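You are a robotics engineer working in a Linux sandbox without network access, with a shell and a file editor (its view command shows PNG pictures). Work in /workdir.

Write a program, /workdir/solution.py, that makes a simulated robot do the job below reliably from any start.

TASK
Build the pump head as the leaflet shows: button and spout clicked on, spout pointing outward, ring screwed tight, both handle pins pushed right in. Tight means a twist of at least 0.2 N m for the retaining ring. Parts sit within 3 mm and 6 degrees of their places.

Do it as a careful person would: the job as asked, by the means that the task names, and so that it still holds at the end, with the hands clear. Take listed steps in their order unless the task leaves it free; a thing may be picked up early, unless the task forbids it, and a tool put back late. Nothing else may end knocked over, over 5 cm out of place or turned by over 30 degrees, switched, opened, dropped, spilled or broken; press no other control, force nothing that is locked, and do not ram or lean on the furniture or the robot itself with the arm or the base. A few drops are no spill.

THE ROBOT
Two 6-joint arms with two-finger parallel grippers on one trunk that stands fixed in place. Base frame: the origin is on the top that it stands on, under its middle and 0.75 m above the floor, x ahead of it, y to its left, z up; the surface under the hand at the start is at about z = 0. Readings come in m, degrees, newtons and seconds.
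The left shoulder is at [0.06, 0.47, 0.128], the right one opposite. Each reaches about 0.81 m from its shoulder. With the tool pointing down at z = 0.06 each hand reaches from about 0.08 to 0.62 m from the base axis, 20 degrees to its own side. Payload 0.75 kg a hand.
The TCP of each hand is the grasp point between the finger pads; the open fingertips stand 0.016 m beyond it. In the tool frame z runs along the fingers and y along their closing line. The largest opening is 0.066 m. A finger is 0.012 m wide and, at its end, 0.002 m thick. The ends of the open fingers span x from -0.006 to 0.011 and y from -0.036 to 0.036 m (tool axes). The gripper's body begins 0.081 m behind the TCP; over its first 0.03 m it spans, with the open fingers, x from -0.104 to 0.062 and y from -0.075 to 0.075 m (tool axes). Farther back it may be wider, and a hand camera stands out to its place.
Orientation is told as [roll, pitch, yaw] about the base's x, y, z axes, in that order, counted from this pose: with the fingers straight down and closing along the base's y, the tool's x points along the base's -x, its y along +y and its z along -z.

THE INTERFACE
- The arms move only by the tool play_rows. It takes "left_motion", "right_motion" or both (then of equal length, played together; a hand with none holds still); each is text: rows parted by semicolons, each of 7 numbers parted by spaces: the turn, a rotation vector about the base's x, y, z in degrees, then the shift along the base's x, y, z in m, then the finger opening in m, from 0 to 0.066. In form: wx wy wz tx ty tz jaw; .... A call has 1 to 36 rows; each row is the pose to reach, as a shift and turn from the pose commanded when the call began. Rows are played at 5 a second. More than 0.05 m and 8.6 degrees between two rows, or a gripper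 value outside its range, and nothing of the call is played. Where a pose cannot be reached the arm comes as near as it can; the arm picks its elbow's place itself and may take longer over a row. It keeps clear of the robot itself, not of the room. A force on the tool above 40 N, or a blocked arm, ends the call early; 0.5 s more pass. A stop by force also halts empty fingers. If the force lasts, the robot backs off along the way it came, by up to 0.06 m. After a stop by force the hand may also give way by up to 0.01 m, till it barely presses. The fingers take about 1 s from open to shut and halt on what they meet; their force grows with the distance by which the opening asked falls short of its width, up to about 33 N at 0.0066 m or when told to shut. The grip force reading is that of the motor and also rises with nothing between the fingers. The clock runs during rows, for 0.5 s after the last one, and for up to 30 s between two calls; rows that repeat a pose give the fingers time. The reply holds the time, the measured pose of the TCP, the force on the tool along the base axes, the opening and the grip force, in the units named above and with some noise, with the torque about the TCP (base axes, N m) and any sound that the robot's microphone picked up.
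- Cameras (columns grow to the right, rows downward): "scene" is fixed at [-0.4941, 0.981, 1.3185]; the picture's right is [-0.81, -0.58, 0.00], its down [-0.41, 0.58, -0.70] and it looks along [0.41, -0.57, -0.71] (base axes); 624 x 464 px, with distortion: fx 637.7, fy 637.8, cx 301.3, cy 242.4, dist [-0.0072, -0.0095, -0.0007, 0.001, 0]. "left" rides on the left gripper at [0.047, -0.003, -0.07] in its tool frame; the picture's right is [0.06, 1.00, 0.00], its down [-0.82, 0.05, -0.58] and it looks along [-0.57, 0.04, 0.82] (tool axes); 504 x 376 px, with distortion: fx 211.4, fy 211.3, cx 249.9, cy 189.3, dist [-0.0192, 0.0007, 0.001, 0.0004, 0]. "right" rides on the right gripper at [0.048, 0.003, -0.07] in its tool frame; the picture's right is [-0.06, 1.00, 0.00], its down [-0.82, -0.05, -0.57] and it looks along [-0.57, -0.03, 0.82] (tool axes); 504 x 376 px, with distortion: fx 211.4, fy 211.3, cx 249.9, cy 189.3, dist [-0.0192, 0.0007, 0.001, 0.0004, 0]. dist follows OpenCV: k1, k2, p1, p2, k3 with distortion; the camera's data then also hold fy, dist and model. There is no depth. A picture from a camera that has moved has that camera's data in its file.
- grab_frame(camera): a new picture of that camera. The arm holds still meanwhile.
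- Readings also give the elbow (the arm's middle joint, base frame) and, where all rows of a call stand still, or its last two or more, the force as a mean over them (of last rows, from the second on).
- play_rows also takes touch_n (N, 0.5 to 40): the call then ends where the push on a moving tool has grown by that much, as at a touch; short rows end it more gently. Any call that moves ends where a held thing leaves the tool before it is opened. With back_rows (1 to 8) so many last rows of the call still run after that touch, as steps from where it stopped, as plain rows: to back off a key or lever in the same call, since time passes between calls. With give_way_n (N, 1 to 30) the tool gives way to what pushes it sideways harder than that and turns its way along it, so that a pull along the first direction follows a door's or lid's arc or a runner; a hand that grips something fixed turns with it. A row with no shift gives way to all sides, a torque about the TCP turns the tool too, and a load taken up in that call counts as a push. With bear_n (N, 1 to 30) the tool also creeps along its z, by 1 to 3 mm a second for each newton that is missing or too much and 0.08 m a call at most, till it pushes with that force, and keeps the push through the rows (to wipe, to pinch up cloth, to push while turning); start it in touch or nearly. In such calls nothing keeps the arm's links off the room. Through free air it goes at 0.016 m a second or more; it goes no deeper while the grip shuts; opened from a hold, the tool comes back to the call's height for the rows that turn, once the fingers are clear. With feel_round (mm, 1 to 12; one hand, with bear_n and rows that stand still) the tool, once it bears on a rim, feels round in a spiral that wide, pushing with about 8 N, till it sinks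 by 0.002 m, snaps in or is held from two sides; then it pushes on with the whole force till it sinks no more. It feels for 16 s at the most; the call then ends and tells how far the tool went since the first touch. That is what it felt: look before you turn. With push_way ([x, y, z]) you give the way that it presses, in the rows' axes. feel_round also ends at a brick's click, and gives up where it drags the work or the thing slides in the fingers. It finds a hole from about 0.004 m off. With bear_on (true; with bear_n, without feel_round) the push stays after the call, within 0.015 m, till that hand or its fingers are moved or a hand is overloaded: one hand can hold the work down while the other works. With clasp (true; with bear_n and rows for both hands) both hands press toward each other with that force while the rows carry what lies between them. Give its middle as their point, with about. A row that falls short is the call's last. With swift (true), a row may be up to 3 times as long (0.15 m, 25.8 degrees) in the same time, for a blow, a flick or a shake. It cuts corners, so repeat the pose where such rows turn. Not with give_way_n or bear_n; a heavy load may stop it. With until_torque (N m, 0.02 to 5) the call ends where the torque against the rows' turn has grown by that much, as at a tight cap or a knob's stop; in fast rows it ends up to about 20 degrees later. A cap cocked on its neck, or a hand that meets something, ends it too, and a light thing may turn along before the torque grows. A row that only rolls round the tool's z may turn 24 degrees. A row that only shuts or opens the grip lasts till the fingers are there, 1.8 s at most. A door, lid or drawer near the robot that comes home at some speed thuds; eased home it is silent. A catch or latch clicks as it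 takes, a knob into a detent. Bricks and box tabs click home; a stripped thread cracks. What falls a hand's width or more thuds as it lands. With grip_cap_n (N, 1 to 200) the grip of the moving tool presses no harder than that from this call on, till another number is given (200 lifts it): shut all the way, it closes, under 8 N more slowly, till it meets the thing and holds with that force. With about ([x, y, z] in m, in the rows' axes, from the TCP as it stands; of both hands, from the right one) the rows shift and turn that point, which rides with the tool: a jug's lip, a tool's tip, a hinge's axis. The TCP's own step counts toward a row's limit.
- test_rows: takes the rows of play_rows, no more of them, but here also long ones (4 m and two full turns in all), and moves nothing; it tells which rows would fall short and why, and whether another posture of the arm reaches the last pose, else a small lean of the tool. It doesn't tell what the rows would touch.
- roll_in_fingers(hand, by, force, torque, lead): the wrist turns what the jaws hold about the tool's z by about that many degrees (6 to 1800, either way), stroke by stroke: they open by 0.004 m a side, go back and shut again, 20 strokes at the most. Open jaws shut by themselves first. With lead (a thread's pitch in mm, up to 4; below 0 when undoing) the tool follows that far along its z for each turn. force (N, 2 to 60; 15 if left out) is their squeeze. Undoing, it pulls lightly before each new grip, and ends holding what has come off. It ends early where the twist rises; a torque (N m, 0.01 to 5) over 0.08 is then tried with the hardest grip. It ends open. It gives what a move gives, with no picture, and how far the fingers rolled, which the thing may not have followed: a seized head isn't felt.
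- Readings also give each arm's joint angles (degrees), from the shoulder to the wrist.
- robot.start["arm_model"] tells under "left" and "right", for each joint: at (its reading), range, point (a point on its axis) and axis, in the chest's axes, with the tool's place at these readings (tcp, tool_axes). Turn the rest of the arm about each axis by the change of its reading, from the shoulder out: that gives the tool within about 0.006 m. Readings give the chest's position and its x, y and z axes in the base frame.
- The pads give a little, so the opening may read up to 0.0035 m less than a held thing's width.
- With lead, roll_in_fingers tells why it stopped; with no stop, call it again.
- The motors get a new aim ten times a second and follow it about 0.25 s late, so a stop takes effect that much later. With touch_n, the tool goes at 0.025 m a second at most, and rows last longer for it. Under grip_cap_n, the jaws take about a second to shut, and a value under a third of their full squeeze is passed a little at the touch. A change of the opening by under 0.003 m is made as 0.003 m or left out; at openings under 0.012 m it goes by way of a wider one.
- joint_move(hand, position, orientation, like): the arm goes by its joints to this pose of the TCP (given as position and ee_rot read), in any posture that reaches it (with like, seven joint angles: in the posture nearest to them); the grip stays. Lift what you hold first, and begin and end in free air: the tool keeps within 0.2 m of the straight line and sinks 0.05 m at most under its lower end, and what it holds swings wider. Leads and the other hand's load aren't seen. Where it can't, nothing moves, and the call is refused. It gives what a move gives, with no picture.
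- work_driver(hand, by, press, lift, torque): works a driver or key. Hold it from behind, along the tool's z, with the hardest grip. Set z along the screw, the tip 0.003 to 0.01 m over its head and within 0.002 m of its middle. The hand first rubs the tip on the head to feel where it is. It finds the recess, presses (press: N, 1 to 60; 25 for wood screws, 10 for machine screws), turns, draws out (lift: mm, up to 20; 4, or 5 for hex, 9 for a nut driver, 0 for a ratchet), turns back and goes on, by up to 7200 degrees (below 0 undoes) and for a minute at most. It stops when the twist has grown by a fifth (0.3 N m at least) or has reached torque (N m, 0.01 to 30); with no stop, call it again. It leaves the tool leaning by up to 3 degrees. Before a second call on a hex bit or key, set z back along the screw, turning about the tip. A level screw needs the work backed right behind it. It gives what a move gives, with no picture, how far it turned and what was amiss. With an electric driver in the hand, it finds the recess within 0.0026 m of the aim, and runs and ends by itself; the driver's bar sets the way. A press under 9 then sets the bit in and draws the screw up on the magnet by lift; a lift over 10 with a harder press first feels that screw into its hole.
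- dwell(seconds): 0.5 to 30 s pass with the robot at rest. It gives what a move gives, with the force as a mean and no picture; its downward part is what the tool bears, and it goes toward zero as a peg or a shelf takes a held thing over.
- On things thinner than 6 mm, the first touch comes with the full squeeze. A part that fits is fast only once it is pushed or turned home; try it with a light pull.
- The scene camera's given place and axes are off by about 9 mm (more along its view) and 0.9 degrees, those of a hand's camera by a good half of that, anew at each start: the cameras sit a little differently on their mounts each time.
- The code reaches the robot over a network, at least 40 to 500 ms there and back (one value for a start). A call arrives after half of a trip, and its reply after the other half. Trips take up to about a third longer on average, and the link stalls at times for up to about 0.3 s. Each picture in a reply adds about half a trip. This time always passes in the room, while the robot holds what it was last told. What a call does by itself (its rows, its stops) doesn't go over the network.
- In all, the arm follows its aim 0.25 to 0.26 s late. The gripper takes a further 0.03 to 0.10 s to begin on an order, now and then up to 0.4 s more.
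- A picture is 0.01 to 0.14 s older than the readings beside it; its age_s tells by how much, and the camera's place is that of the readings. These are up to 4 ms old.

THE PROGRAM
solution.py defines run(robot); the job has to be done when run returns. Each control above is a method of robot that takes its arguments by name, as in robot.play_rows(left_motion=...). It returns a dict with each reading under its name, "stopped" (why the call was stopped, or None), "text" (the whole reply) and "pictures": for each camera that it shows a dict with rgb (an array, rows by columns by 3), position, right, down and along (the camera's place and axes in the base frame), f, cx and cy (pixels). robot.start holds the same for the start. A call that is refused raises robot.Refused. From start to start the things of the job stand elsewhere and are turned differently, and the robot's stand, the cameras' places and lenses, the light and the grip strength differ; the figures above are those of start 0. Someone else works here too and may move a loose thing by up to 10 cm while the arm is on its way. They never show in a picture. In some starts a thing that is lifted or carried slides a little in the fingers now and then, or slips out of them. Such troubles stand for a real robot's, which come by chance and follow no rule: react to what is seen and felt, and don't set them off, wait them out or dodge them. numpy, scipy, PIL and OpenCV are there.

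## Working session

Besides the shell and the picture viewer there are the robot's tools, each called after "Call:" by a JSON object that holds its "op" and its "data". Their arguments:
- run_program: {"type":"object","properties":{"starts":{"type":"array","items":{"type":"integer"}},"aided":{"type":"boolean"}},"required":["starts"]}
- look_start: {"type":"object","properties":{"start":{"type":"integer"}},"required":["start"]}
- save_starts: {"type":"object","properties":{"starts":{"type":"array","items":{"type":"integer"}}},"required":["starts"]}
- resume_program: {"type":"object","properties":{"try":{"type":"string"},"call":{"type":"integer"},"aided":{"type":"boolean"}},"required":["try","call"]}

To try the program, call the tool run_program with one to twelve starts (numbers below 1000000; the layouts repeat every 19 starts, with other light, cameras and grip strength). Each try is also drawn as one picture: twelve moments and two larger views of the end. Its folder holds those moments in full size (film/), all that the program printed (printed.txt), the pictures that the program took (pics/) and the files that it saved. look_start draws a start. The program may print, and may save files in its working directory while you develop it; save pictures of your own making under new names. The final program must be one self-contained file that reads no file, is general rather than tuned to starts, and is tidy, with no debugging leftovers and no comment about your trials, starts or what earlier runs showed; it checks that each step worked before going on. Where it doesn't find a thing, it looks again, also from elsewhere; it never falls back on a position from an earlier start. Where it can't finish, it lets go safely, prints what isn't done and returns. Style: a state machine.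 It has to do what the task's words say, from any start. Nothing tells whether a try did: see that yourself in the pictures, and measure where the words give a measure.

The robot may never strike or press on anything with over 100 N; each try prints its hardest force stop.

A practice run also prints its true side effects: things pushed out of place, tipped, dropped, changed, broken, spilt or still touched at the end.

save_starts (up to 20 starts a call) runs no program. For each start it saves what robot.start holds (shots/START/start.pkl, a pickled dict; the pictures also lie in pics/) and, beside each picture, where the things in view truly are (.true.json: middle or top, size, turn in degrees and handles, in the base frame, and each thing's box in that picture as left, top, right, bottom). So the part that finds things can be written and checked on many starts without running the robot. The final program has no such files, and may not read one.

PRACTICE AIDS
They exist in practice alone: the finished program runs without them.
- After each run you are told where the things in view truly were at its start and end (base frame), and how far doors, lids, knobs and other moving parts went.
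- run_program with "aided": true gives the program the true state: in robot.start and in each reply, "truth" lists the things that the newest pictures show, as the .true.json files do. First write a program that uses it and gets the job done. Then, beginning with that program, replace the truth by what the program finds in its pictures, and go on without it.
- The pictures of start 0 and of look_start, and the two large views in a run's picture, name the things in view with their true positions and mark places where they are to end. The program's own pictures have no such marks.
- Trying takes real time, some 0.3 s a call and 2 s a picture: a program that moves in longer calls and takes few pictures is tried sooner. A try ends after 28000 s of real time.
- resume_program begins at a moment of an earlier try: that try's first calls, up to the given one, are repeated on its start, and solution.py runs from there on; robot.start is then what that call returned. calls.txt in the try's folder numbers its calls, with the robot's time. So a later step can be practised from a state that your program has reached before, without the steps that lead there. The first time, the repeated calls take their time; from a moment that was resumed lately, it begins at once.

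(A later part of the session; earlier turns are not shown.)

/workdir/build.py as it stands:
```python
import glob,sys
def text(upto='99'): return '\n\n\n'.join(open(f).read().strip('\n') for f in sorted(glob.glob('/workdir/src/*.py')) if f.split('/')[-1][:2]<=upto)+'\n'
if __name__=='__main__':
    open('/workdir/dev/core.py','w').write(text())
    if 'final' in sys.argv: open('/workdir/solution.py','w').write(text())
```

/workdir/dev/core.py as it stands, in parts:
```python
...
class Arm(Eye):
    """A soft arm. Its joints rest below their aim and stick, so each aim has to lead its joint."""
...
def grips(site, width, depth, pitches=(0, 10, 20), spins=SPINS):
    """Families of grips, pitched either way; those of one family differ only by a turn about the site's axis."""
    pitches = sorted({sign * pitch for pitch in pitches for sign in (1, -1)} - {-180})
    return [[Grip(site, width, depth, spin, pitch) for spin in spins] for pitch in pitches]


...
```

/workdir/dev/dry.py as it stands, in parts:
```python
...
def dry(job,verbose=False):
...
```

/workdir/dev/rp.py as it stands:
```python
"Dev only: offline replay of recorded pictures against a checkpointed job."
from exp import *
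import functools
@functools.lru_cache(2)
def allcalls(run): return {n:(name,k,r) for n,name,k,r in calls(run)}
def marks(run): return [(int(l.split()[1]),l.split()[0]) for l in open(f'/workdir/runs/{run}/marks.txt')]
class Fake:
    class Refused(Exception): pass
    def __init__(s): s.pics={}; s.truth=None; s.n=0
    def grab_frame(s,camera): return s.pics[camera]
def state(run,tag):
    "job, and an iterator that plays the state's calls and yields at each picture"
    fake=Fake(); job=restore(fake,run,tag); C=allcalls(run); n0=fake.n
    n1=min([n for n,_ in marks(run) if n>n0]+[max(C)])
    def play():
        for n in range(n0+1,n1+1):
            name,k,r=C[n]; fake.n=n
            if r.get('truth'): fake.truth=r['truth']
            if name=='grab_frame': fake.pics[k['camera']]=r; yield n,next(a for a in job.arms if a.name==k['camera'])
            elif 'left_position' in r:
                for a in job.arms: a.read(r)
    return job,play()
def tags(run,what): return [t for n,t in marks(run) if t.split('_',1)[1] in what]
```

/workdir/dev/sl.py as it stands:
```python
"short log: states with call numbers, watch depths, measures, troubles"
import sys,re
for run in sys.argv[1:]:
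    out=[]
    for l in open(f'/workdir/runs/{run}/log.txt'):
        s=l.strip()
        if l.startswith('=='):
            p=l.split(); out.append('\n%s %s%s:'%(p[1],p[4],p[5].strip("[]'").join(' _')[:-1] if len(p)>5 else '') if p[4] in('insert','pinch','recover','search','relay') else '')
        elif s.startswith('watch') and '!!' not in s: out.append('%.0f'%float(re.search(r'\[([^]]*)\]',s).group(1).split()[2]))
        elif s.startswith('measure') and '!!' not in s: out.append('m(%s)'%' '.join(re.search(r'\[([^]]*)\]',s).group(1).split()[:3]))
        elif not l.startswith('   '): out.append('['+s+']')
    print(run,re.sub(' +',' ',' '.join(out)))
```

```bash
tail -n +31 /tmp/bash_jobs.1000/9a88c515b4f8/stdout | cut -c1-600; grep -c "relay/.*: [2-9]" /tmp/dry2.txt
```

```text
50
71: things 13 stand 9 moved ring lee 10 insert/bellows rows 2955 {'relay/spout': 13} | relay/spout: no grip brings the spout to its place x13; ND | 19s {'tray': [133, -284], 'housing': [327, -44], 'handle': [105, 2], 'ring': [300, 110], 'button': [78, 179], 'bellows': [77, 303], 'valve': [253, -213], 'pin': [95, -221], 'spout': [175, -427], 'spring': [102, -117]}
lee 9 
lee 10 
lee 12 
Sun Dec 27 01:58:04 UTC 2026
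0
```

```bash
cd /workdir
python3 build.py; python3 dev/lint.py; cat solution.py; rm -rf /tmp/src_044; cp -r src /tmp/src_044; df -h /workdir | tail -1; du -sh runs
```

```text
self attrs never set: set()
set but never read: set()
long lines: [] 2513
import os,sys; sys.path.insert(0,'/workdir/dev')
from runner import go
def run(robot): go(robot)
/dev/vda        252G   22G   60G  27% /
19G	runs
```

Call:
{"op": "run_program", "data": {"starts": [104,112,102,89,98,96,90,91,92,94], "aided": true}}

```text
start 104: the program ran to its end; ended at 1562 s after 775 calls; force stops 0; side effects: none; picture: runs/044_start104/film.png
truly, at the start (base frame, m): pump housing middle [0.177, -0.059, 0.027], turned -173.0 degrees; air valve middle [0.357, -0.011, 0.017], turned 129.0 degrees; pump bellows middle [0.013, -0.114, 0.023], turned -140.0 degrees; carrying handle middle [0.081, 0.17, 0.008], turned -117.0 degrees; handle pin middle [0.084, -0.296, 0.016], turned -87.0 degrees; handle pin middle [0.084, -0.221, 0.016], turned -87.0 degrees; pump button middle [0.035, 0.29, 0.009], turned -173.0 degrees; retaining ring middle [0.183, 0.303, 0.01], turned 17.0 degrees; pouring spout middle [0.223, -0.314, 0.007], turned -91.0 degrees
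truly, at the end (base frame, m): pump housing middle [0.248, -0.004, 0.027], turned -89.0 degrees; carrying handle middle [0.281, -0.003, 0.036], turned -89.0 degrees; handle pin middle [0.249, -0.051, 0.035], turned 96.0 degrees; handle pin middle [0.248, 0.044, 0.035], turned -79.0 degrees; pump button middle [0.248, -0.004, 0.067], turned 53.0 degrees; retaining ring middle [0.248, -0.004, 0.056], turned 59.0 degrees; pouring spout middle [0.163, -0.005, 0.037], turned -89.0 degrees; push button middle [0.176, -0.686, 0.008], turned 90.0 degrees; bezel ring middle [0.081, -0.64, 0.006], turned 90.0 degrees; bezel ring middle [0.081, -0.725, 0.006], turned 90.0 degrees
The pump head is built.

start 112: the program ran to its end; ended at 1604 s after 847 calls; force stops 0; side effects: none; picture: runs/044_start112/film.png
truly, at the start (base frame, m): pump housing middle [0.201, 0.095, 0.027], turned -134.0 degrees; air valve middle [0.446, 0.103, 0.017], turned 148.0 degrees; pump spring middle [0.392, 0.028, 0.017], turned 45.0 degrees; pump bellows middle [0.112, -0.174, 0.023], turned 4.0 degrees; carrying handle middle [0.377, -0.129, 0.008], turned -172.0 degrees; handle pin middle [0.316, 0.296, 0.016], turned 93.0 degrees; handle pin middle [0.316, 0.221, 0.016], turned 93.0 degrees; pump button middle [0.218, -0.093, 0.009], turned 32.0 degrees; retaining ring middle [0.199, -0.203, 0.01], turned -26.0 degrees; pouring spout middle [0.238, 0.342, 0.015], turned -32.0 degrees; leaflet middle [0.576, 0.043, 0.133], turned -88.0 degrees
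truly, at the end (base frame, m): pump housing middle [0.249, 0.007, 0.027], turned 91.0 degrees; carrying handle middle [0.215, 0.006, 0.036], turned 91.0 degrees; handle pin middle [0.248, 0.054, 0.035], turned -87.0 degrees; handle pin middle [0.249, -0.041, 0.035], turned 93.0 degrees; pump button middle [0.248, 0.006, 0.067], turned -95.0 degrees; retaining ring middle [0.248, 0.006, 0.056], turned -47.0 degrees; pouring spout middle [0.333, 0.008, 0.037], turned 91.0 degrees; push button middle [0.224, 0.686, 0.008], turned -90.0 degrees; bezel ring middle [0.319, 0.725, 0.006], turned -90.0 degrees
relay: the spout is not where it was
fetch: the spout is not where it was
fetch: the spout is not where it was
fetch: there is no room for this grip on the spout
The pump head is built.

start 102: the program ran to its end; ended at 1451 s after 697 calls; force stops 0; side effects: none; picture: runs/044_start102/film.png
truly, at the start (base frame, m): pump housing middle [0.102, -0.154, 0.027], turned 111.0 degrees; air valve middle [0.377, -0.177, 0.017], turned 158.0 degrees; pump spring middle [0.152, 0.081, 0.017], turned -98.0 degrees; pump bellows middle [0.308, -0.487, 0.023], turned -149.0 degrees; carrying handle middle [0.421, -0.294, 0.008], turned 85.0 degrees; handle pin middle [0.366, 0.046, 0.016], turned 93.0 degrees; handle pin middle [0.366, -0.029, 0.016], turned 93.0 degrees; pump button middle [0.303, -0.314, 0.009], turned 144.0 degrees; retaining ring middle [0.216, -0.47, 0.01], turned 77.0 degrees; pouring spout middle [0.328, 0.144, 0.012], turned 39.0 degrees; bezel ring middle [0.369, 0.475, 0.006], turned -90.0 degrees; bezel ring middle [0.369, 0.39, 0.006], turned -90.0 degrees; push button middle [0.274, 0.436, 0.008], turned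 -90.0 degrees; leaflet middle [0.623, 0.75, 0.133], turned -90.0 degrees
truly, at the end (base frame, m): pump housing middle [0.316, -0.139, 0.027], turned -60.0 degrees; carrying handle middle [0.345, -0.122, 0.036], turned -60.0 degrees; handle pin middle [0.34, -0.18, 0.035], turned 124.0 degrees; handle pin middle [0.292, -0.097, 0.035], turned -56.0 degrees; pump button middle [0.317, -0.139, 0.067], turned -121.0 degrees; retaining ring middle [0.316, -0.139, 0.056], turned 94.0 degrees; pouring spout middle [0.242, -0.18, 0.037], turned -61.0 degrees; push button middle [0.274, 0.436, 0.008], turned -90.0 degrees; bezel ring middle [0.369, 0.475, 0.006], turned -90.0 degrees; bezel ring middle [0.369, 0.39, 0.006], turned -90.0 degrees
arrange: the housing is not where it was
The pump head is built.

start 89: the program ran to its end; ended at 1296 s after 737 calls; force stops 0; side effects: none; picture: runs/044_start89/film.png
truly, at the start (base frame, m): pump housing middle [0.083, -0.153, 0.027], turned 137.0 degrees; air valve middle [0.159, 0.015, 0.017], turned -40.0 degrees; pump spring middle [0.308, -0.081, 0.017], turned -42.0 degrees; pump bellows middle [0.33, -0.503, 0.023], turned -11.0 degrees; carrying handle middle [0.305, -0.2, 0.008], turned -116.0 degrees; handle pin middle [0.316, 0.096, 0.016], turned 93.0 degrees; handle pin middle [0.316, 0.021, 0.016], turned 93.0 degrees; pump button middle [0.331, -0.378, 0.009], turned 91.0 degrees; retaining ring middle [0.159, -0.344, 0.01], turned -66.0 degrees; pouring spout middle [0.239, 0.228, 0.007], turned -34.0 degrees; bezel ring middle [0.319, 0.44, 0.006], turned -90.0 degrees; bezel ring middle [0.319, 0.525, 0.006], turned -90.0 degrees; push button middle [0.224, 0.486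, 0.008], turned -90.0 degrees; leaflet middle [0.573, 0.8, 0.133], turned -90.0 degrees; leaflet middle [0.573, -0.14, 0.133], turned -90.0 degrees
truly, at the end (base frame, m): pump housing middle [0.304, -0.104, 0.027], turned 90.0 degrees; carrying handle middle [0.27, -0.104, 0.036], turned 90.0 degrees; handle pin middle [0.303, -0.151, 0.035], turned 177.0 degrees; handle pin middle [0.303, -0.056, 0.035], turned -87.0 degrees; pump button middle [0.303, -0.104, 0.067], turned -16.0 degrees; retaining ring middle [0.303, -0.104, 0.056], turned 55.0 degrees; pouring spout middle [0.388, -0.104, 0.037], turned 90.0 degrees; bezel ring middle [0.319, 0.44, 0.006], turned -90.0 degrees; push button middle [0.224, 0.486, 0.008], turned -90.0 degrees; bezel ring middle [0.319, 0.525, 0.006], turned -90.0 degrees; leaflet middle [0.573, -0.14, 0.133], turned -90.0 degrees
The pump head is built.

start 98: the program ran to its end; ended at 1490 s after 700 calls; force stops 0; side effects: none; picture: runs/044_start98/film.png
truly, at the start (base frame, m): pump housing middle [0.169, 0.063, 0.027], turned 122.0 degrees; air valve middle [0.341, 0.024, 0.017], turned -144.0 degrees; pump spring middle [0.37, 0.257, 0.017], turned -140.0 degrees; pump bellows middle [0.254, -0.103, 0.023], turned 100.0 degrees; carrying handle middle [0.379, -0.249, 0.008], turned -139.0 degrees; handle pin middle [0.266, 0.296, 0.016], turned 93.0 degrees; handle pin middle [0.266, 0.221, 0.016], turned 93.0 degrees; pump button middle [0.091, -0.08, 0.009], turned -75.0 degrees; retaining ring middle [0.122, -0.277, 0.01], turned 13.0 degrees; pouring spout middle [0.224, 0.348, 0.024], turned -101.0 degrees; leaflet middle [0.527, 0.06, 0.133], turned -89.0 degrees
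truly, at the end (base frame, m): pump housing middle [0.251, 0.023, 0.027], turned 90.0 degrees; carrying handle middle [0.217, 0.023, 0.036], turned 90.0 degrees; handle pin middle [0.25, 0.071, 0.035], turned -176.0 degrees; handle pin middle [0.25, -0.025, 0.035], turned 88.0 degrees; pump button middle [0.25, 0.023, 0.067], turned -108.0 degrees; retaining ring middle [0.25, 0.023, 0.056], turned 95.0 degrees; pouring spout middle [0.335, 0.023, 0.037], turned 91.0 degrees
fetch: the ring is not where it was
The pump head is built.

start 96: the program ran to its end; ended at 1422 s after 694 calls; force stops 0; side effects: none; picture: runs/044_start96/film.png
truly, at the start (base frame, m): pump housing middle [0.363, 0.033, 0.027], turned 8.0 degrees; air valve middle [0.46, 0.136, 0.017], turned 148.0 degrees; pump spring middle [0.472, 0.187, 0.017], turned -45.0 degrees; pump bellows middle [0.179, -0.298, 0.023], turned -104.0 degrees; carrying handle middle [0.375, -0.138, 0.008], turned 86.0 degrees; handle pin middle [0.366, 0.296, 0.016], turned 93.0 degrees; handle pin middle [0.366, 0.221, 0.016], turned 93.0 degrees; pump button middle [0.155, -0.181, 0.009], turned -115.0 degrees; retaining ring middle [0.258, -0.139, 0.01], turned -103.0 degrees; pouring spout middle [0.291, 0.333, 0.015], turned -24.0 degrees; leaflet middle [0.624, 0.007, 0.133], turned -93.0 degrees
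truly, at the end (base frame, m): pump housing middle [0.243, -0.004, 0.027], turned -91.0 degrees; carrying handle middle [0.276, -0.004, 0.036], turned -91.0 degrees; handle pin middle [0.244, 0.044, 0.035], turned -86.0 degrees; handle pin middle [0.242, -0.051, 0.035], turned 96.0 degrees; pump button middle [0.243, -0.004, 0.067], turned 2.0 degrees; retaining ring middle [0.243, -0.004, 0.056], turned 129.0 degrees; pouring spout middle [0.158, -0.002, 0.037], turned -92.0 degrees; bezel ring middle [0.369, 0.64, 0.006], turned -90.0 degrees; push button middle [0.274, 0.686, 0.008], turned -90.0 degrees; bezel ring middle [0.369, 0.725, 0.006], turned -90.0 degrees
relay: there is no room for this grip on the spout
The pump head is built.

start 90: the program ran to its end; ended at 1248 s after 715 calls; force stops 0; side effects: none; picture: runs/044_start90/film.png
truly, at the start (base frame, m): pump housing middle [0.309, 0.034, 0.027], turned 53.0 degrees; air valve middle [0.306, -0.115, 0.017], turned -114.0 degrees; pump spring middle [0.433, 0.001, 0.017], turned 103.0 degrees; pump bellows middle [0.108, -0.075, 0.023], turned -18.0 degrees; carrying handle middle [0.34, -0.248, 0.008], turned -61.0 degrees; handle pin middle [0.366, 0.246, 0.016], turned 93.0 degrees; handle pin middle [0.366, 0.171, 0.016], turned 93.0 degrees; pump button middle [0.165, -0.283, 0.009], turned -174.0 degrees; retaining ring middle [0.194, -0.388, 0.01], turned -14.0 degrees; pouring spout middle [0.197, 0.282, 0.007], turned -158.0 degrees; leaflet middle [0.619, 0.047, 0.133], turned -91.0 degrees
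truly, at the end (base frame, m): pump housing middle [0.254, -0.002, 0.027], turned 89.0 degrees; carrying handle middle [0.22, -0.001, 0.036], turned 89.0 degrees; handle pin middle [0.254, 0.046, 0.035], turned -86.0 degrees; handle pin middle [0.252, -0.049, 0.035], turned 93.0 degrees; pump button middle [0.253, -0.002, 0.067], turned 8.0 degrees; retaining ring middle [0.253, -0.002, 0.056], turned 121.0 degrees; pouring spout middle [0.338, -0.004, 0.037], turned 87.0 degrees; bezel ring middle [0.369, 0.59, 0.006], turned -90.0 degrees; push button middle [0.274, 0.636, 0.008], turned -90.0 degrees; bezel ring middle [0.369, 0.675, 0.006], turned -90.0 degrees
The pump head is built.

start 91: the program ran to its end; ended at 1777 s after 951 calls; force stops 0; side effects: none; picture: runs/044_start91/film.png
truly, at the start (base frame, m): pump housing middle [0.338, 0.028, 0.027], turned -40.0 degrees; air valve middle [0.362, 0.158, 0.009], turned 134.0 degrees; pump spring middle [0.08, 0.149, 0.017], turned -105.0 degrees; pump bellows middle [0.136, 0.026, 0.023], turned 0.0 degrees; carrying handle middle [0.296, -0.166, 0.008], turned -165.0 degrees; handle pin middle [0.316, 0.246, 0.016], turned 93.0 degrees; handle pin middle [0.316, 0.171, 0.016], turned 93.0 degrees; pump button middle [0.145, -0.159, 0.009], turned 37.0 degrees; retaining ring middle [0.242, -0.381, 0.01], turned 129.0 degrees; pouring spout middle [0.221, 0.29, 0.015], turned -104.0 degrees; leaflet middle [0.563, 0.02, 0.133], turned -95.0 degrees
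truly, at the end (base frame, m): pump housing middle [0.265, -0.028, 0.027], turned 89.0 degrees; carrying handle middle [0.231, -0.027, 0.036], turned 89.0 degrees; handle pin middle [0.265, 0.02, 0.035], turned -10.0 degrees; handle pin middle [0.263, -0.077, 0.035], turned 172.0 degrees; pump button middle [0.264, -0.028, 0.067], turned 88.0 degrees; retaining ring middle [0.264, -0.028, 0.056], turned -108.0 degrees; pouring spout middle [0.349, -0.032, 0.037], turned 82.0 degrees; bezel ring middle [0.319, 0.59, 0.006], turned -90.0 degrees; push button middle [0.224, 0.636, 0.008], turned -90.0 degrees; bezel ring middle [0.319, 0.675, 0.006], turned -90.0 degrees
fetch: the fingers closed to 11.5 mm on the valve
check: the ring is not where it was
arrange: the housing is not where it was
arrange: the fingers closed to 0.0 mm on the housing
arrange: the housing is not where it was
arrange: the fingers closed to 39.6 mm on the housing
arrange: the fingers closed to 39.4 mm on the housing
pinch: a pin still stands out by 5 mm
pinch: a pin still stands out by 3 mm
The pump head is built.

start 92: the program ran to its end; ended at 1677 s after 935 calls; force stops 0; side effects: none; picture: runs/044_start92/film.png
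truly, at the start (base frame, m): pump housing middle [0.21, 0.038, 0.027], turned 77.0 degrees; air valve middle [0.317, 0.199, 0.025], turned 90.0 degrees; pump spring middle [0.364, 0.07, 0.017], turned -65.0 degrees; pump bellows middle [0.432, 0.051, 0.023], turned 37.0 degrees; carrying handle middle [0.408, -0.064, 0.008], turned -100.0 degrees; handle pin middle [0.366, 0.246, 0.016], turned 93.0 degrees; handle pin middle [0.366, 0.171, 0.016], turned 93.0 degrees; pump button middle [0.227, -0.1, 0.009], turned 32.0 degrees; retaining ring middle [0.176, -0.315, 0.01], turned -124.0 degrees; pouring spout middle [0.3, 0.38, 0.007], turned -68.0 degrees; leaflet middle [0.612, 0.083, 0.133], turned -90.0 degrees
truly, at the end (base frame, m): pump housing middle [0.249, 0.005, 0.027], turned 90.0 degrees; carrying handle middle [0.215, 0.005, 0.036], turned 90.0 degrees; handle pin middle [0.248, 0.053, 0.035], turned -175.0 degrees; handle pin middle [0.248, -0.043, 0.035], turned 89.0 degrees; pump button middle [0.249, 0.005, 0.067], turned 122.0 degrees; retaining ring middle [0.248, 0.005, 0.056], turned 0.0 degrees; pouring spout middle [0.333, 0.005, 0.037], turned 89.0 degrees; bezel ring middle [0.369, 0.59, 0.006], turned -90.0 degrees; push button middle [0.274, 0.636, 0.008], turned -90.0 degrees
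insert: the pin does not go in
arrange: the housing is not where it was
pinch: a pin still stands out by 2 mm
The pump head is built.

start 94: the program ran to its end; ended at 2342 s after 1154 calls; force stops 0; side effects: none; picture: runs/044_start94/film.png
truly, at the start (base frame, m): pump housing middle [0.401, 0.077, 0.027], turned 130.0 degrees; air valve middle [0.115, 0.245, 0.017], turned -129.0 degrees; pump spring middle [0.222, 0.127, 0.017], turned 162.0 degrees; pump bellows middle [0.215, -0.02, 0.023], turned -81.0 degrees; carrying handle middle [0.447, -0.12, 0.008], turned -90.0 degrees; handle pin middle [0.366, 0.296, 0.016], turned 93.0 degrees; handle pin middle [0.366, 0.221, 0.016], turned 93.0 degrees; pump button middle [0.334, -0.135, 0.009], turned 150.0 degrees; retaining ring middle [0.15, -0.142, 0.01], turned 52.0 degrees; pouring spout middle [0.296, 0.35, 0.028], turned -90.0 degrees; leaflet middle [0.62, 0.076, 0.133], turned -89.0 degrees
truly, at the end (base frame, m): pump housing middle [0.27, 0.002, 0.027], turned 120.0 degrees; carrying handle middle [0.298, -0.084, 0.043], turned -136.0 degrees; handle pin middle [0.366, 0.296, 0.016], turned 93.0 degrees; handle pin middle [0.366, 0.221, 0.016], turned 93.0 degrees; pump button middle [0.269, 0.002, 0.067], turned -113.0 degrees; retaining ring middle [0.269, 0.002, 0.056], turned -62.0 degrees; pouring spout middle [0.343, 0.044, 0.037], turned 121.0 degrees; bezel ring middle [0.369, 0.64, 0.006], turned -90.0 degrees; push button middle [0.274, 0.686, 0.008], turned -90.0 degrees; bezel ring middle [0.369, 0.725, 0.006], turned -90.0 degrees
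insert: the handle is not where it was
search: the handle is nowhere to be seen
search: the handle is nowhere to be seen
search: the handle is nowhere to be seen
search: the handle is nowhere to be seen
search: the handle is nowhere to be seen
search: the handle is nowhere to be seen
search: the handle is nowhere to be seen
search: the handle is nowhere to be seen
search: the handle is nowhere to be seen
search: the handle is nowhere to be seen
search: the handle is nowhere to be seen
search: the handle is nowhere to be seen
Not done: the handle is not fitted; the pin is not fitted; the pin is not fitted; the pins are not pushed right in
```

```bash
cd /workdir/dev; export OMP_NUM_THREADS=1 OPENBLAS_NUM_THREADS=1 PYTHONPATH=.:$PYTHONPATH; python3 sl.py 044_start91 | cut -c1-250; grep -n "check \['ring'\]" -A75 ../runs/044_start91/log.txt | cut -c1-190 | head -120
```

```text
044_start91  [fetch: the fingers closed to 11.5 mm on the valve] 
61 recover valve: 
79 insert valve: 78 24 15 1 m(-0.1 -0.9 -0.1) 
123 insert spring: 72 16 11 4 m(0.4 -0. -0.6) 
163 insert bellows: 72 42 37 28 13 1 m(0.8 1.4 0.5) 
207 insert button: 38 14 10 11 0 m(-0.3 -0.8 -0.8) 
252 insert ring: 42 16 13 0 [check: the ring is not where it was] 
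277 recover ring: 
279 search ring: m(-0.3 -0.1 -0.6) 
434 insert spout: 73 19 13 14 7 m(0.2 1.3 0.2) [arrange: the housing is not where it was] 
491 recover handle: 
496 search handle: [arrange: the fingers closed to 0.0 mm on the housing] 
528 recover handle: [arrange: the housing is not where it was] 
535 recover handle: 
537 search handle: 
581 insert handle: 64 25 19 10 6 3 m(0.3 -0.1 0.5) 
631 insert pin: 36 33 26 21 12 6 m(-0.9 1. 5.3) [arrange: the fingers closed to 39.6 mm on the housing] 
676 recover pin: 
715 insert pin: 36 32 26 26 20 13 7 m(0.8 -0.9 7.4) [arrange: the fingers closed to 39.4 mm on the housing] 
770 recover pinch: 
797 pinch pinch: m(-0.8 -0. 0.4) m(-1.5 -1.4 5.2) [pinch: a pin still stands out by 5 mm] 
841 recover pinch: 
843 pinch pinch: m(-0.7 0. 0.5) m(-1.2 -1.5 3.1) [pinch: a pin still stands out by 3 mm] 
889 recover pinch: 
898 pinch pinch: m(-1. 0.1 -0.2) m(-0.4 -1.3 0.8) [The pump head is built.]
101:== 275 t 490.5 check ['ring']
102-    fit housing sc [0.34 0.41] paint 0.87 at [337.  25.  35.] yaw -128 true (337 27 27 y-40 t0)
103-    measure !! the ring is not where it was ring off [ 0.4  0.3  1.3  1.7 -1.1 -0.1] sc [0.54 0.21] paint 0.91 true (337 27 62 y-61 t0) | (337 27 27 y-40 t0)
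104-check: the ring is not where it was
105-== 277 t None recover ['ring']
106-== 279 t 492.7 search ['ring']
107-    fit housing sc [0.37 0.31 0.33] paint 0.73 at [334.  26.  38.] yaw -129 true (337 27 27 y-40 t0)
108-    locate ring lost False sc 0.58 at [334.  27.  61.] z [ 0. -0.  1.] true (337 27 62 y-61 t0)
109:== 294 t None check ['ring']
110-    fit housing sc [0.49 0.44] paint 0.84 at [334.  27.  38.] yaw -129 true (337 27 27 y-40 t0)
111-    measure ring off [-0.3 -0.1 -0.6  0.3  0.1  0.2] sc [0.67 0.75] paint 0.94 true (337 27 62 y-61 t0) | (337 27 27 y-40 t0)
112-== 301 t None screw ['screw']
113-    fit housing sc [0.5] paint 0.84 at [333.  26.  37.] yaw -129 true (337 27 27 y-40 t0)
114-    screw_stroke 180
115-== 320 t 580.7 screw ['screw']
116-    fit housing sc [0.52] paint 0.86 at [341.  36.  37.] yaw -179 true (344 36 27 y-89 t0)
117-    screw_stroke 210
118-== 341 t 619.4 screw ['screw']
119-    fit housing sc [0.52] paint 0.83 at [350.  45.  37.] yaw 106 true (353 44 27 y-165 t0)
120-    screw_stroke 120
121-== 359 t 653.9 screw ['screw']
122-    fit housing sc [0.51] paint 0.84 at [350.  50.  37.] yaw 78 true (353 50 27 y168 t0)
123-    screw_stroke 0
124-    fit housing sc [0.48 0.46] paint 0.89 at [351.  53.  39.] yaw 31 true (353 53 27 y121 t0)
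125-== 383 t None arrange ['spout']
126-    fit housing sc [0.5] paint 0.69 at [350.  53.  37.] yaw 31 true (353 53 27 y121 t0)
127-    fit housing sc [0.5  0.49] paint 0.71 at [350.  53.  37.] yaw 31 true (353 53 27 y121 t0)
128-    take left housing w 59.5 z [-0.01  0.01 -1.  ] held [-0.3 -0.   1.2  0.1 -0.3  0. ]
129-    fit housing sc [0.51] paint 0.88 at [290.   1.  37.] yaw 179 true (292 2 27 y-91 t0)
130-== 403 t None fetch ['spout']
131-    fit spout sc [0.64] paint 0.79 at [217. 289.  15.] yaw -86 true (221 290 15 y-104 t92)
132-    fit spout sc [0.62 0.61] paint 0.79 at [217. 288.  16.] yaw -85 true (221 290 15 y-104 t92)
133-    take left spout w 9.6 z [-0.03  0.07 -1.  ] held [ 1.1 -0.  -0.3 -0.2 -3.2 -1.9]
134-== 414 t None fetch ['spout']
135-    take right spout w 16.6 z [-0.23  0.73 -0.64] held [-0.1  0.   0.3 -0.  -0.1 -4.3]
136-== 434 t None fetch ['spout']
137-== 434 t None insert ['spout']
138-    fit housing sc [0.56] paint 0.81 at [288.  -1.  38.] yaw 178 true (292 2 27 y-91 t0)
139-    fit housing sc [0.5] paint 0.84 at [288.  -2.  39.] yaw 179 true (292 2 27 y-91 t0)
140-    watch 447 [ 2.7 -0.6 72.9  0.3  0.2  0.1] sc [0.48 0.41 0.2  0.51 0.74 0.26] true (204 4 108 y-96 t1) | (292 2 27 y-91 t0)
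141-    watch 450 [-1.2 -0.2 18.8  0.2  1.9 -0.7] sc [0.49 0.31 0.18 0.59 0.   0.35] true (209 4 54 y-96 t1) | (292 2 27 y-91 t0)
142-    watch 456 [-0.2 -0.6 13.2  0.   0.1 -0. ] sc [0.47 0.33 0.13 0.59 0.   0.35] true (208 3 49 y-95 t2) | (292 2 27 y-91 t0)
143-    watch 466 [-0.5  0.5 13.5  0.2  0.1  0.1] sc [0.48 0.36 0.17 0.59 0.   0.34] true (208 2 50 y-95 t1) | (292 2 27 y-91 t0)
144-    watch 469 [-0.2 -0.1  6.9 -0.1 -0.   0.4] sc [0.47 0.31 0.16 0.6  0.   0.33] true (208 3 43 y-95 t1) | (292 1 27 y-90 t0)
145-    press_home True
146-== 474 t 855.8 check ['spout']
147-    fit housing sc [0.48 0.4 ] paint 0.84 at [291.  -2.  36.] yaw 179 true (292 1 27 y-89 t0)
148-    measure spout off [ 0.2  1.3  0.2  0.6 -0.4 -5.3] sc [0.61 0.61] paint 0.69 true (208 2 37 y-96 t0) | (292 1 27 y-89 t0)
149-== 476 t None arrange ['handle']
150-    fit housing sc [0.39] paint 0.88 at [272.   3.  38.] yaw 179 true (292 1 27 y-89 t0)
151-    fit housing sc [0.36 0.32] paint 0.77 at [272.   4.  38.] yaw 179 true (292 1 27 y-89 t0)
152-    take right housing w 58.8 z [-0.01 -0.01 -1.  ] held [-0.2  0.   0.9 -0.1 -0.1 -0. ]
153-arrange: the housing is not where it was
154-== 491 t 887.8 recover ['handle']
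155-== 496 t 894.1 search ['handle']
156-    locate housing lost False sc 0.43 at [273.  -2.  38.] z [ 0. -0.  1.] true (296 -1 27 y-89 t0)
157-== 512 t None arrange ['handle']
158-    fit housing sc [0.39] paint 0.82 at [276.   2.  38.] yaw -179 true (296 -1 27 y-89 t0)
159-    fit housing sc [0.36 0.39] paint 0.83 at [276.   2.  37.] yaw -179 true (296 -1 27 y-89 t0)
160-    take !! the fingers closed to 0.0 mm on the housing right housing w 0.0 z [-0.01 -0.   -1.  ] held 
161-arrange: the fingers closed to 0.0 mm on the housing
162-== 528 t 967.9 recover ['handle']
163-== 533 t 974.8 arrange ['handle']
164-    fit !! the housing is not where it was housing sc [0.14] paint 0.70 at [276.   2.  37.] yaw -179 true (304 -34 27 y-95 t0)
165-    take !! the housing is not where it was right housing w 66.0 z [-0.01 -0.02 -1.  ] held 
166-arrange: the housing is not where it was
167-== 535 t None recover ['handle']
168-== 537 t 980.1 search ['handle']
169-    locate housing lost False sc 0.21 at [285. -32.  32.] z [ 0. -0.  1.] true (304 -34 27 y-95 t0)
170-== 548 t None arrange ['handle']
171-    fit housing sc [0.38] paint 0.67 at [285. -30.  38.] yaw 178 true (304 -34 27 y-95 t0)
172-    fit housing sc [0.37 0.37] paint 0.82 at [285. -28.  37.] yaw 172 true (304 -34 27 y-95 t0)
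173-    take right housing w 59.5 z [-0.01 -0.02 -1.  ] held [-0.4  0.  -1.9 -0.  -0.1  0.6]
174-    fit housing sc [0.35] paint 0.77 at [279.  -4.  37.] yaw 60 true (270 -19 27 y153 t0)
175-== 569 t None fetch ['handle']
176-    fit handle sc [0.67] paint 0.95 at [ 290. -165.    8.] yaw 104 true (296 -166 8 y-165 t0)
177-    fit handle sc [0.64 0.68] paint 0.95 at [ 290. -165.    8.] yaw 104 true (296 -166 8 y-165 t0)
178-    take right handle w 11.5 z [-0.01 -0.01 -1.  ] held [1.3 0.  0.6 0.  3.1 1.1]
179-== 581 t None fetch ['handle']
180-== 581 t None insert ['handle']
181-    fit housing sc [0.49] paint 0.92 at [275.  -3.  38.] yaw 61 true (270 -19 27 y153 t0)
182-    fit housing sc [0.44] paint 0.92 at [274.  -4.  39.] yaw 62 true (270 -19 27 y153 t0)
183-    watch 591 [-3.6 -5.8 64.5 -2.7 -0.  -1.2] sc [0.43 0.39 0.2  0.63 0.39 0.6 ] true (256 -56 99 y150 t3) | (270 -19 27 y153 t0)
184-    watch 594 [ 0.3 -1.2 25.1  1.4 -0.4 -1.6] sc [0.45 0.4  0.32 0.4  0.32 0.  ] true (254 -49 59 y151 t0) | (270 -19 27 y153 t0)
```

View /workdir/runs/044_start94/film.png

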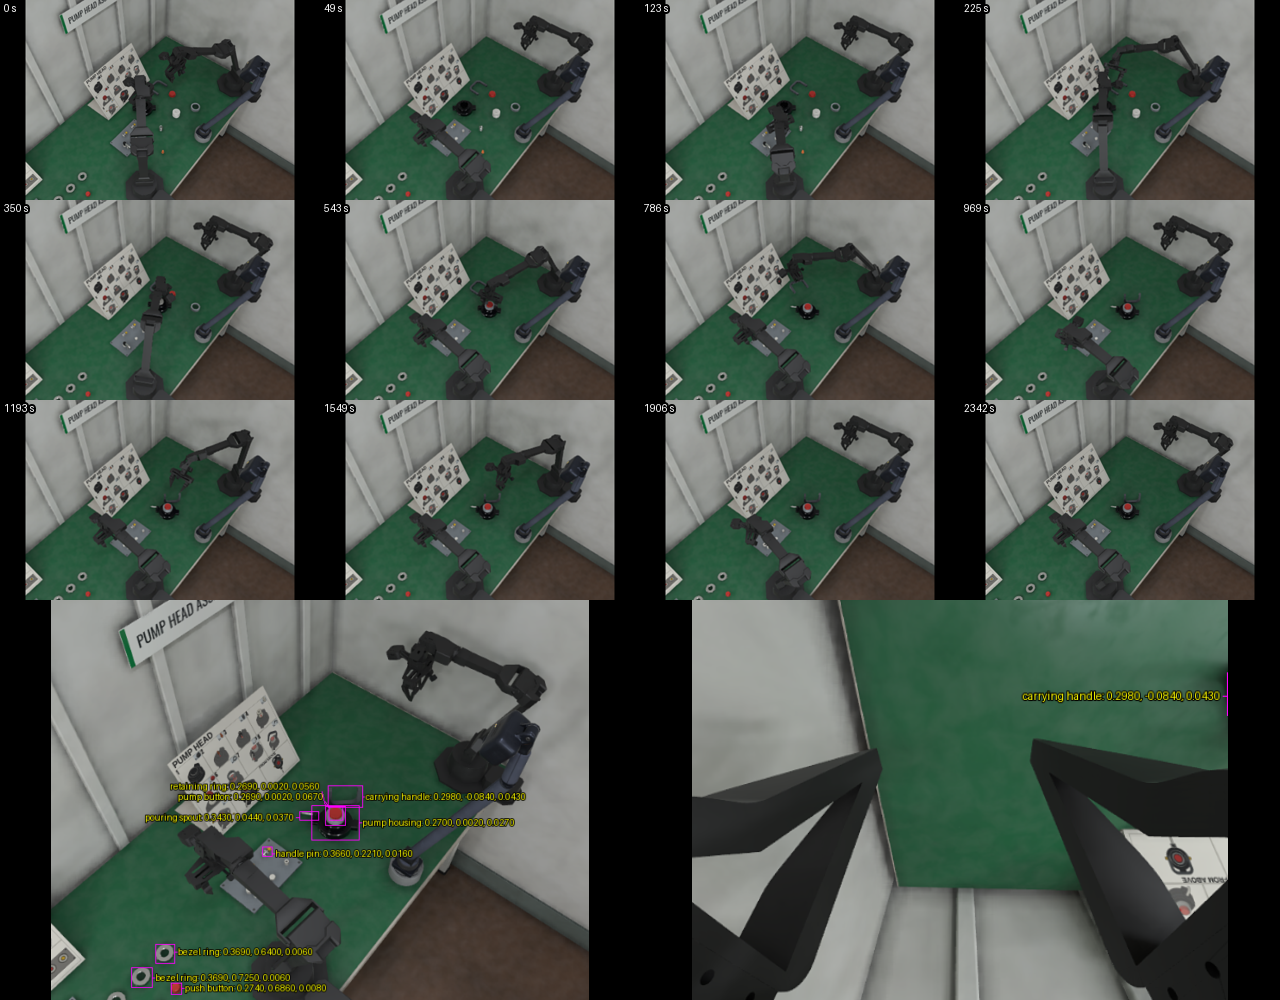

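```bash
cd /workdir/dev; export OMP_NUM_THREADS=1 OPENBLAS_NUM_THREADS=1 PYTHONPATH=.:$PYTHONPATH; python3 c.py 044_start91 476 530 housing | cut -c1-200; cat fp.py; cat ../src/65_eye.py
```

```text
476 [('pump housing', [292.0, 1.0, 27.0], -89.0, 0)]
477 play_rows left 11 t 860.4 [272.5 152.8 147. ] w 66.0 F [0.3, -0.9, -5.3] T [-0.07, -0.1, 0.1]  []
478 play_rows left 11 t 863.2 [318.2 357.  205.6] w 66.0 F [1.0, -0.8, -4.3] T [-0.13, -0.15, 0.05]  []
479 play_rows left 11 t 866.1 [305.1 453.6 240.8] w 66.0 F [1.2, -0.6, -1.0] T [-0.01, -0.03, -0.01]  []
480 play_rows right 11 t 869.0 [244.6  -2.7 131.7] w 66.0 F [-4.9, -12.5, -2.1] T [0.17, -0.07, -0.01]  []
481 play_rows right 11 t 871.9 [286.8 -17.4 132.3] w 66.0 F [-4.2, -9.5, -2.1] T [0.12, -0.01, -0.01]  []
482 play_rows right 11 t 874.8 [299.5 -22.4 126.4] w 66.0 F [2.0, 1.9, -0.2] T [-0.02, 0.11, -0.01]  []
483 [('pump housing', [292.0, 1.0, 27.0], -89.0, 0)]
484 play_rows right 6 t 877.7 [294.8   1.2 108.3] w 66.0 F [-2.8, -7.6, -1.8] T [0.09, 0.04, 0.0]  []
485 [('pump housing', [292.0, 1.0, 27.0], -89.0, 0)]
486 play_rows right 6 t 879.8 [295.1   2.3  95. ] w 66.0 F [-3.6, -7.3, -4.3] T [0.18, -0.09, -0.03]  []
487 play_rows right 7 t 881.8 [295.2   2.5  81.8] w 66.0 F [-3.1, -7.6, -2.3] T [0.18, -0.04, -0.01]  []
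488 play_rows right 3 t 883.2 [295.2   3.2  81.9] w 58.8 F [3.1, 6.1, 3.2] T [-0.19, 0.31, 0.0]  []
489 play_rows right 5 t 884.9 [295.4   2.1  88.3] w 58.8 F [1.9, 5.6, -2.2] T [-0.12, 0.1, 0.01]  []
490 [('pump housing', [294.0, 1.0, 33.0], -90.0, 0)]
491 play_rows right 12 t 887.8 [295.1   0.8 125.2] w 0.0 F [2.3, 4.1, 2.4] T [-0.15, 0.13, 0.01] stopped in row 6 (right hand): the held thing left the tool; the commanded pose is now the measured one
492 joint_move left 1 t 888.6 [305.3 454.1 241.8] w 66.0 F [1.4, -0.4, 0.8] T [0.03, 0.05, 0.03]  []
493 play_rows right 3 t 889.9 [296.2   2.1 130.4] w 0.0 F [-2.4, -4.9, -4.7] T [0.22, -0.04, 0.0]  []
494 play_rows right 3 t 891.3 [295.8   2.1 131.3] w 7.9 F [-2.0, -3.8, -4.5] T [0.17, -0.13, 0.0]  []
495 play_rows right 7 t 893.3 [296.6   2.  166.1] w 7.9 F [5.8, 10.0, 3.9] T [-0.14, 0.14, 0.01]  []
496 joint_move right 1 t 894.1 [296.5   2.  166. ] w 7.9 F [3.5, 6.5, 2.0] T [-0.06, 0.11, 0.03]  []
497 play_rows right 14 t 897.6 [ 374.  -131.5  219.5] w 7.9 F [9.1, 10.3, 3.2] T [0.08, -0.06, 0.04]  []
498 play_rows right 13 t 900.8 [ 353.  -380.8  258.4] w 7.9 F [7.5, 3.7, 4.0] T [0.01, 0.16, -0.03]  []
499 play_rows right 13 t 904.0 [ 298.7 -453.1  249.6] w 7.9 F [0.8, 0.4, -1.4] T [-0.02, -0.12, 0.06]  []
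500 play_rows left 11 t 907.1 [334.5 354.1 215.4] w 66.0 F [0.6, 1.5, 3.7] T [0.07, 0.19, -0.04]  []
501 play_rows left 10 t 909.7 [283.6 155.  180.7] w 66.0 F [0.8, 0.4, 3.6] T [0.21, 0.09, -0.04]  []
502 play_rows left 10 t 912.3 [232.   96.6 174. ] w 66.0 F [-2.3, 1.3, -2.6] T [-0.17, -0.14, 0.02]  []
503 [('pump housing', [296.0, -1.0, 27.0], -89.0, 0)]
504 play_rows left 11 t 915.3 [249.7  88.8 172.6] w 66.0 F [-4.7, 5.8, -1.1] T [-0.13, -0.14, 0.05]  []
505 play_rows left 11 t 918.1 [296.7  80.  168.4] w 66.0 F [-5.5, 5.0, -1.8] T [-0.06, -0.12, 0.05]  []
506 play_rows left 11 t 921.0 [337.2  80.7 165.8] w 66.0 F [-6.4, 6.7, -2.2] T [-0.04, -0.17, 0.1]  []
507 play_rows left 10 t 923.6 [349.4  83.6 165.2] w 66.0 F [0.5, -1.7, -0.4] T [0.07, -0.01, -0.05]  []
508 [('pump housing', [296.0, -1.0, 27.0], -89.0, 0)]
509 play_rows left 11 t 926.6 [320.8  68.  156.5] w 66.0 F [7.4, -8.2, 0.8] T [0.12, 0.19, -0.08]  []
510 play_rows left 11 t 929.4 [259.5  39.5 153.3] w 66.0 F [4.8, -9.4, 1.4] T [0.17, 0.15, -0.01]  []
511 play_rows left 11 t 932.2 [233.3  27.5 156.4] w 66.0 F [2.1, -3.1, 1.8] T [0.13, 0.05, 0.0]  []
512 [('pump housing', [296.0, -1.0, 27.0], -89.0, 0)]
513 play_rows left 11 t 937.9 [319.7 141.6 186.8] w 66.0 F [5.4, -7.0, 0.8] T [-0.16, -0.1, -0.03]  []
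514 play_rows left 11 t 940.8 [338.3 392.5 231.7] w 66.0 F [7.7, -3.1, 3.2] T [-0.1, -0.21, 0.02]  []
515 play_rows left 10 t 943.5 [304.4 452.8 239.9] w 66.0 F [0.5, 0.6, -1.0] T [0.03, -0.03, -0.03]  []
516 play_rows right 12 t 946.6 [ 354.6 -370.3  245. ] w 66.0 F [-5.9, -3.2, -3.3] T [0.0, 0.14, 0.04]  []
517 play_rows right 12 t 949.6 [ 359.1 -120.8  177.7] w 66.0 F [-7.2, -8.9, -3.3] T [-0.19, 0.06, 0.03]  []
518 play_rows right 12 t 952.6 [300.1 -21.8 130.9] w 66.0 F [1.0, 1.4, 0.3] T [-0.11, 0.14, -0.01]  []
519 [('pump housing', [296.0, -1.0, 27.0], -89.0, 0)]
520 play_rows right 7 t 955.9 [300.4  -0.2 103.7] w 66.0 F [-0.9, 0.3, -0.4] T [-0.08, 0.09, 0.0]  []
521 [('pump housing', [296.0, -1.0, 27.0], -89.0, 0)]
522 play_rows right 6 t 958.0 [298.5   1.4  93.9] w 66.0 F [-0.6, -0.5, -0.7] T [0.2, -0.06, -0.05]  []
523 play_rows right 7 t 960.0 [300.1   0.6  83.9] w 66.0 F [-3.6, -8.3, -3.0] T [0.23, -0.05, -0.01]  []
524 play_rows right 5 t 961.6 [299.8   2.   84. ] w 66.0 F [1.4, 2.7, 0.8] T [-0.18, 0.12, 0.05]  []
525 play_rows right 5 t 963.3 [299.8   1.9  83.7] w 66.0 F [6.2, 12.1, 7.7] T [-0.22, 0.29, -0.03]  []
526 play_rows right 5 t 964.9 [299.8   1.9  83.8] w 66.0 F [-0.1, -1.5, 0.6] T [0.16, 0.05, 0.0]  []
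527 play_rows right 5 t 966.5 [298.4   2.3  83. ] w 66.0 F [-1.8, -3.4, -0.9] T [0.18, -0.04, 0.05]  []
528 play_rows right 3 t 967.9 [297.7   2.2  82.9] w 0.0 F [0.5, 0.6, -0.8] T [0.13, 0.0, -0.03]  []
529 joint_move left 1 t 968.7 [304.4 452.7 240.8] w 66.0 F [0.6, -0.1, 0.5] T [0.03, -0.01, 0.05]  []
530 play_rows right 3 t 970.0 [297.9   1.6  83.5] w 0.0 F [-1.8, -3.0, -1.5] T [-0.04, 0.06, -0.01]  []
"final-run pictures: fp.py RUN n1 n2 ... (picture numbers) or RUN a-b"
import sys,glob,os,cv2,numpy as np
from mont import *
run=sys.argv[1]; fs=sorted(glob.glob(f'/workdir/runs/{run}/pics/*.png'),key=lambda f:int(os.path.basename(f).split('_')[0]))
num=lambda f:int(os.path.basename(f).split('_')[0])
sel=[]
for a in sys.argv[2:]:
    if '-' in a:
        lo,hi=map(int,a.split('-')); sel+=[f for f in fs if lo<=num(f)<=hi]
    else: sel+=[f for f in fs if num(f)==int(a)]
ims=[gamma(cv2.imread(f),0.6) for f in sel]
cols=4 if len(ims)>6 else 3 if len(ims)>4 else 2
m=montage(ims,cols,[os.path.basename(f) for f in sel]); cv2.imwrite('/workdir/v/fp.png',m); print(len(ims),m.shape)
# ---------------------------------------------------------------------------------------- calibration

def read_pose(reading, name):
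    R = Rotation.from_euler('xyz', reading[name + '_ee_rot'], degrees=True).as_matrix()
    return pose(R @ DOWN[:3, :3], reading[name + '_position'])


class Eye:
    """A hand camera with what is known of its mount and of how far its arm's joints are off their readings."""

    def __init__(self, name, start):
        self.name, self.side = name, SIDES[name]
        self.given_mount = inverse(read_pose(start, name)) @ camera_pose(start['pictures'][name])
        self.mount, self.fingers_mount = Node(self.given_mount), self.given_mount
        self.errors = Numbers(np.zeros(10))

    def true_joints(self, q):
        return q + self.errors.value[:6] + np.r_[0, self.errors.value[6:], 0] * levers(q)

    def tool(self, q):
        """Where the tool truly is at the joint readings q."""
        return forward(self.side, self.true_joints(q))

    def view(self, picture, q, opening):
        view = View(picture)
        view.eye, view.q, view.opening, view.camera = self, q, opening, Node(self.camera(q))
        self.cover(view)
        return view

    def camera(self, q):
        return self.tool(q) @ self.mount.value

    def cover(self, view):
        view.cover(np.vstack([s.shape.triangles(s.pose()) for s in self.finger_sights(view)]))

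    def finger_sights(self, view):
        def slim_part(points, contour):
            x, y, z = points.T / MM
            return contour & ((z > -32) | (z > -50) & (x < -10) & (abs(y) < 9))
        return [Sight(view, shape, WORLD, shift(y=side * view.opening / 2), camera=self.mount, choose=slim_part)
                for side, shape in FINGERS.items()]

    def find_mount(self, views):
        """Finds how the camera sits on the hand from the fingers' outlines."""
        sights = [sight for view in views for sight in self.finger_sights(view)]
        for view in views:
            view.cover(np.zeros((0, 3, 3)))
        shifts, support = grid((13, 1), (13, 1), (13, 1.5)) * MM, 0
        for sight in sights:
            M, directions = sight.pose(), sight.trace([], spacing=6)
            k = sight.trust > 0
            support += sight.view.support(apply(M, sight.points[k]), directions[k] @ M[:3, :3].T, shifts, 2).mean(1)
        self.mount.value = self.mount.value @ pose(p=-shifts[support.argmax()])
        adjust(sights, [tie(self.mount, self.given_mount, [5, 5, 5, 0.35, 0.35, 0.35])], (5, 3, 2))
        self.fingers_mount = self.mount.value
        for view in views:
            self.cover(view)

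    def hold(self, view, sigma):
        """The tie that keeps a view's camera near where the arm's joints put it."""
        def misses():
            return gap(view.camera.value @ inverse(self.mount.value), self.tool(view.q)) / (UNITS * sigma)
        return Tie([view.camera, self.errors, self.mount], misses)

    def usual_errors(self):
        return Tie([self.errors], lambda: self.errors.value / DEG / [1, 1, 1, 2.5, 1.8, 2.5, 0.4, 0.4, 0.3, 0.3])


def landmarks(views, reach, half=9):
    """Spots that look alike in the plans of two views: the views' numbers, the rays, how alike, whether bare mat."""
    size, found = half + reach, []
    plans = [view.plan(hues(view.tones()) * np.float32([0.4, 1.5, 1]), 0) for view in views]
    seen = [view.plan(view.free * (view.steepness() > 0.5), 0) for view in views]
    whole = [cv2.erode(mask, np.ones((2 * half - 3,) * 2, np.uint8)) for mask in seen]
    for i, plan in enumerate(plans):
        corner = sum(cv2.cornerMinEigenVal(channel, 11) for channel in cv2.split(plan)) * whole[i]
        peaks = (corner == cv2.dilate(corner, np.ones((13, 13)))) & (corner > 0)
        for r, c in np.argwhere(peaks[size:-size, size:-size]) + size:
            patch = plan[r - half:r + half + 1, c - half:c + half + 1]
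            for j in (j for j in range(i + 1, len(views)) if seen[j][r, c]):
                around = plans[j][r - size:r + size + 1, c - size:c + size + 1]
                _, alike, _, (dc, dr) = cv2.minMaxLoc(cv2.matchTemplate(around, patch, cv2.TM_CCOEFF_NORMED))
                r2, c2 = r + dr - reach, c + dc - reach
                if alike > 0.7 and 0 < min(dr, dc) and max(dr, dc) < 2 * reach and whole[j][r2, c2]:
                    ends = (i, PLAN[r, c]), (j, PLAN[r2, c2])
                    rays = [apply(inverse(views[k].camera.value), [*at, 0]) for k, at in ends]
                    found.append(((i, j), rays, alike, patch[..., 1].min() > 1.5 * MAT))
    return [np.array(column) for column in zip(*found)]


def line_up(views):
    """Finds the joints' errors: they have to bring each landmark to one place in all views."""
    eyes = list(dict.fromkeys(view.eye for view in views))

    def misses():
        cameras = np.array([view.eye.camera(view.q) for view in views])[which] / MM
        slope = np.einsum('nkij,nkj->nki', cameras[..., :3, :3], rays)
        slope = slope[..., :2] / slope[..., 2:]
        places = cameras[..., :2, 3] + slope * (np.where(bare, 0, 11)[:, None, None] - cameras[..., 2, 3:])
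        apart, parallax = places[:, 0] - places[:, 1], np.where(bare, 0, 4)[:, None] * (slope[:, 0] - slope[:, 1])
        rise = -np.sum(apart * parallax, 1) / (np.sum(parallax ** 2, 1) + 1)
        return np.c_[apart + rise[:, None] * parallax, rise]

    for reach, widths in ((28, (50, 35, 25, 18, 12, 9, 6)), (9, (8, 5, 3, 3))):
        which, rays, alike, bare = landmarks(views, reach)
        for width in widths:
            weights = np.sqrt(ramp(alike, 0.6, 0.9)) / (1 + np.sum(misses() ** 2, 1) / width ** 2) / min(width, 6)
            ties = [Tie([eye.errors for eye in eyes], lambda: (misses() * weights[:, None]).ravel())]
            solve([(t.nodes, t.slopes(), t.misses(), 1) for t in ties + [eye.usual_errors() for eye in eyes]])
        for view in views:
            view.camera.value = view.eye.camera(view.q)
```

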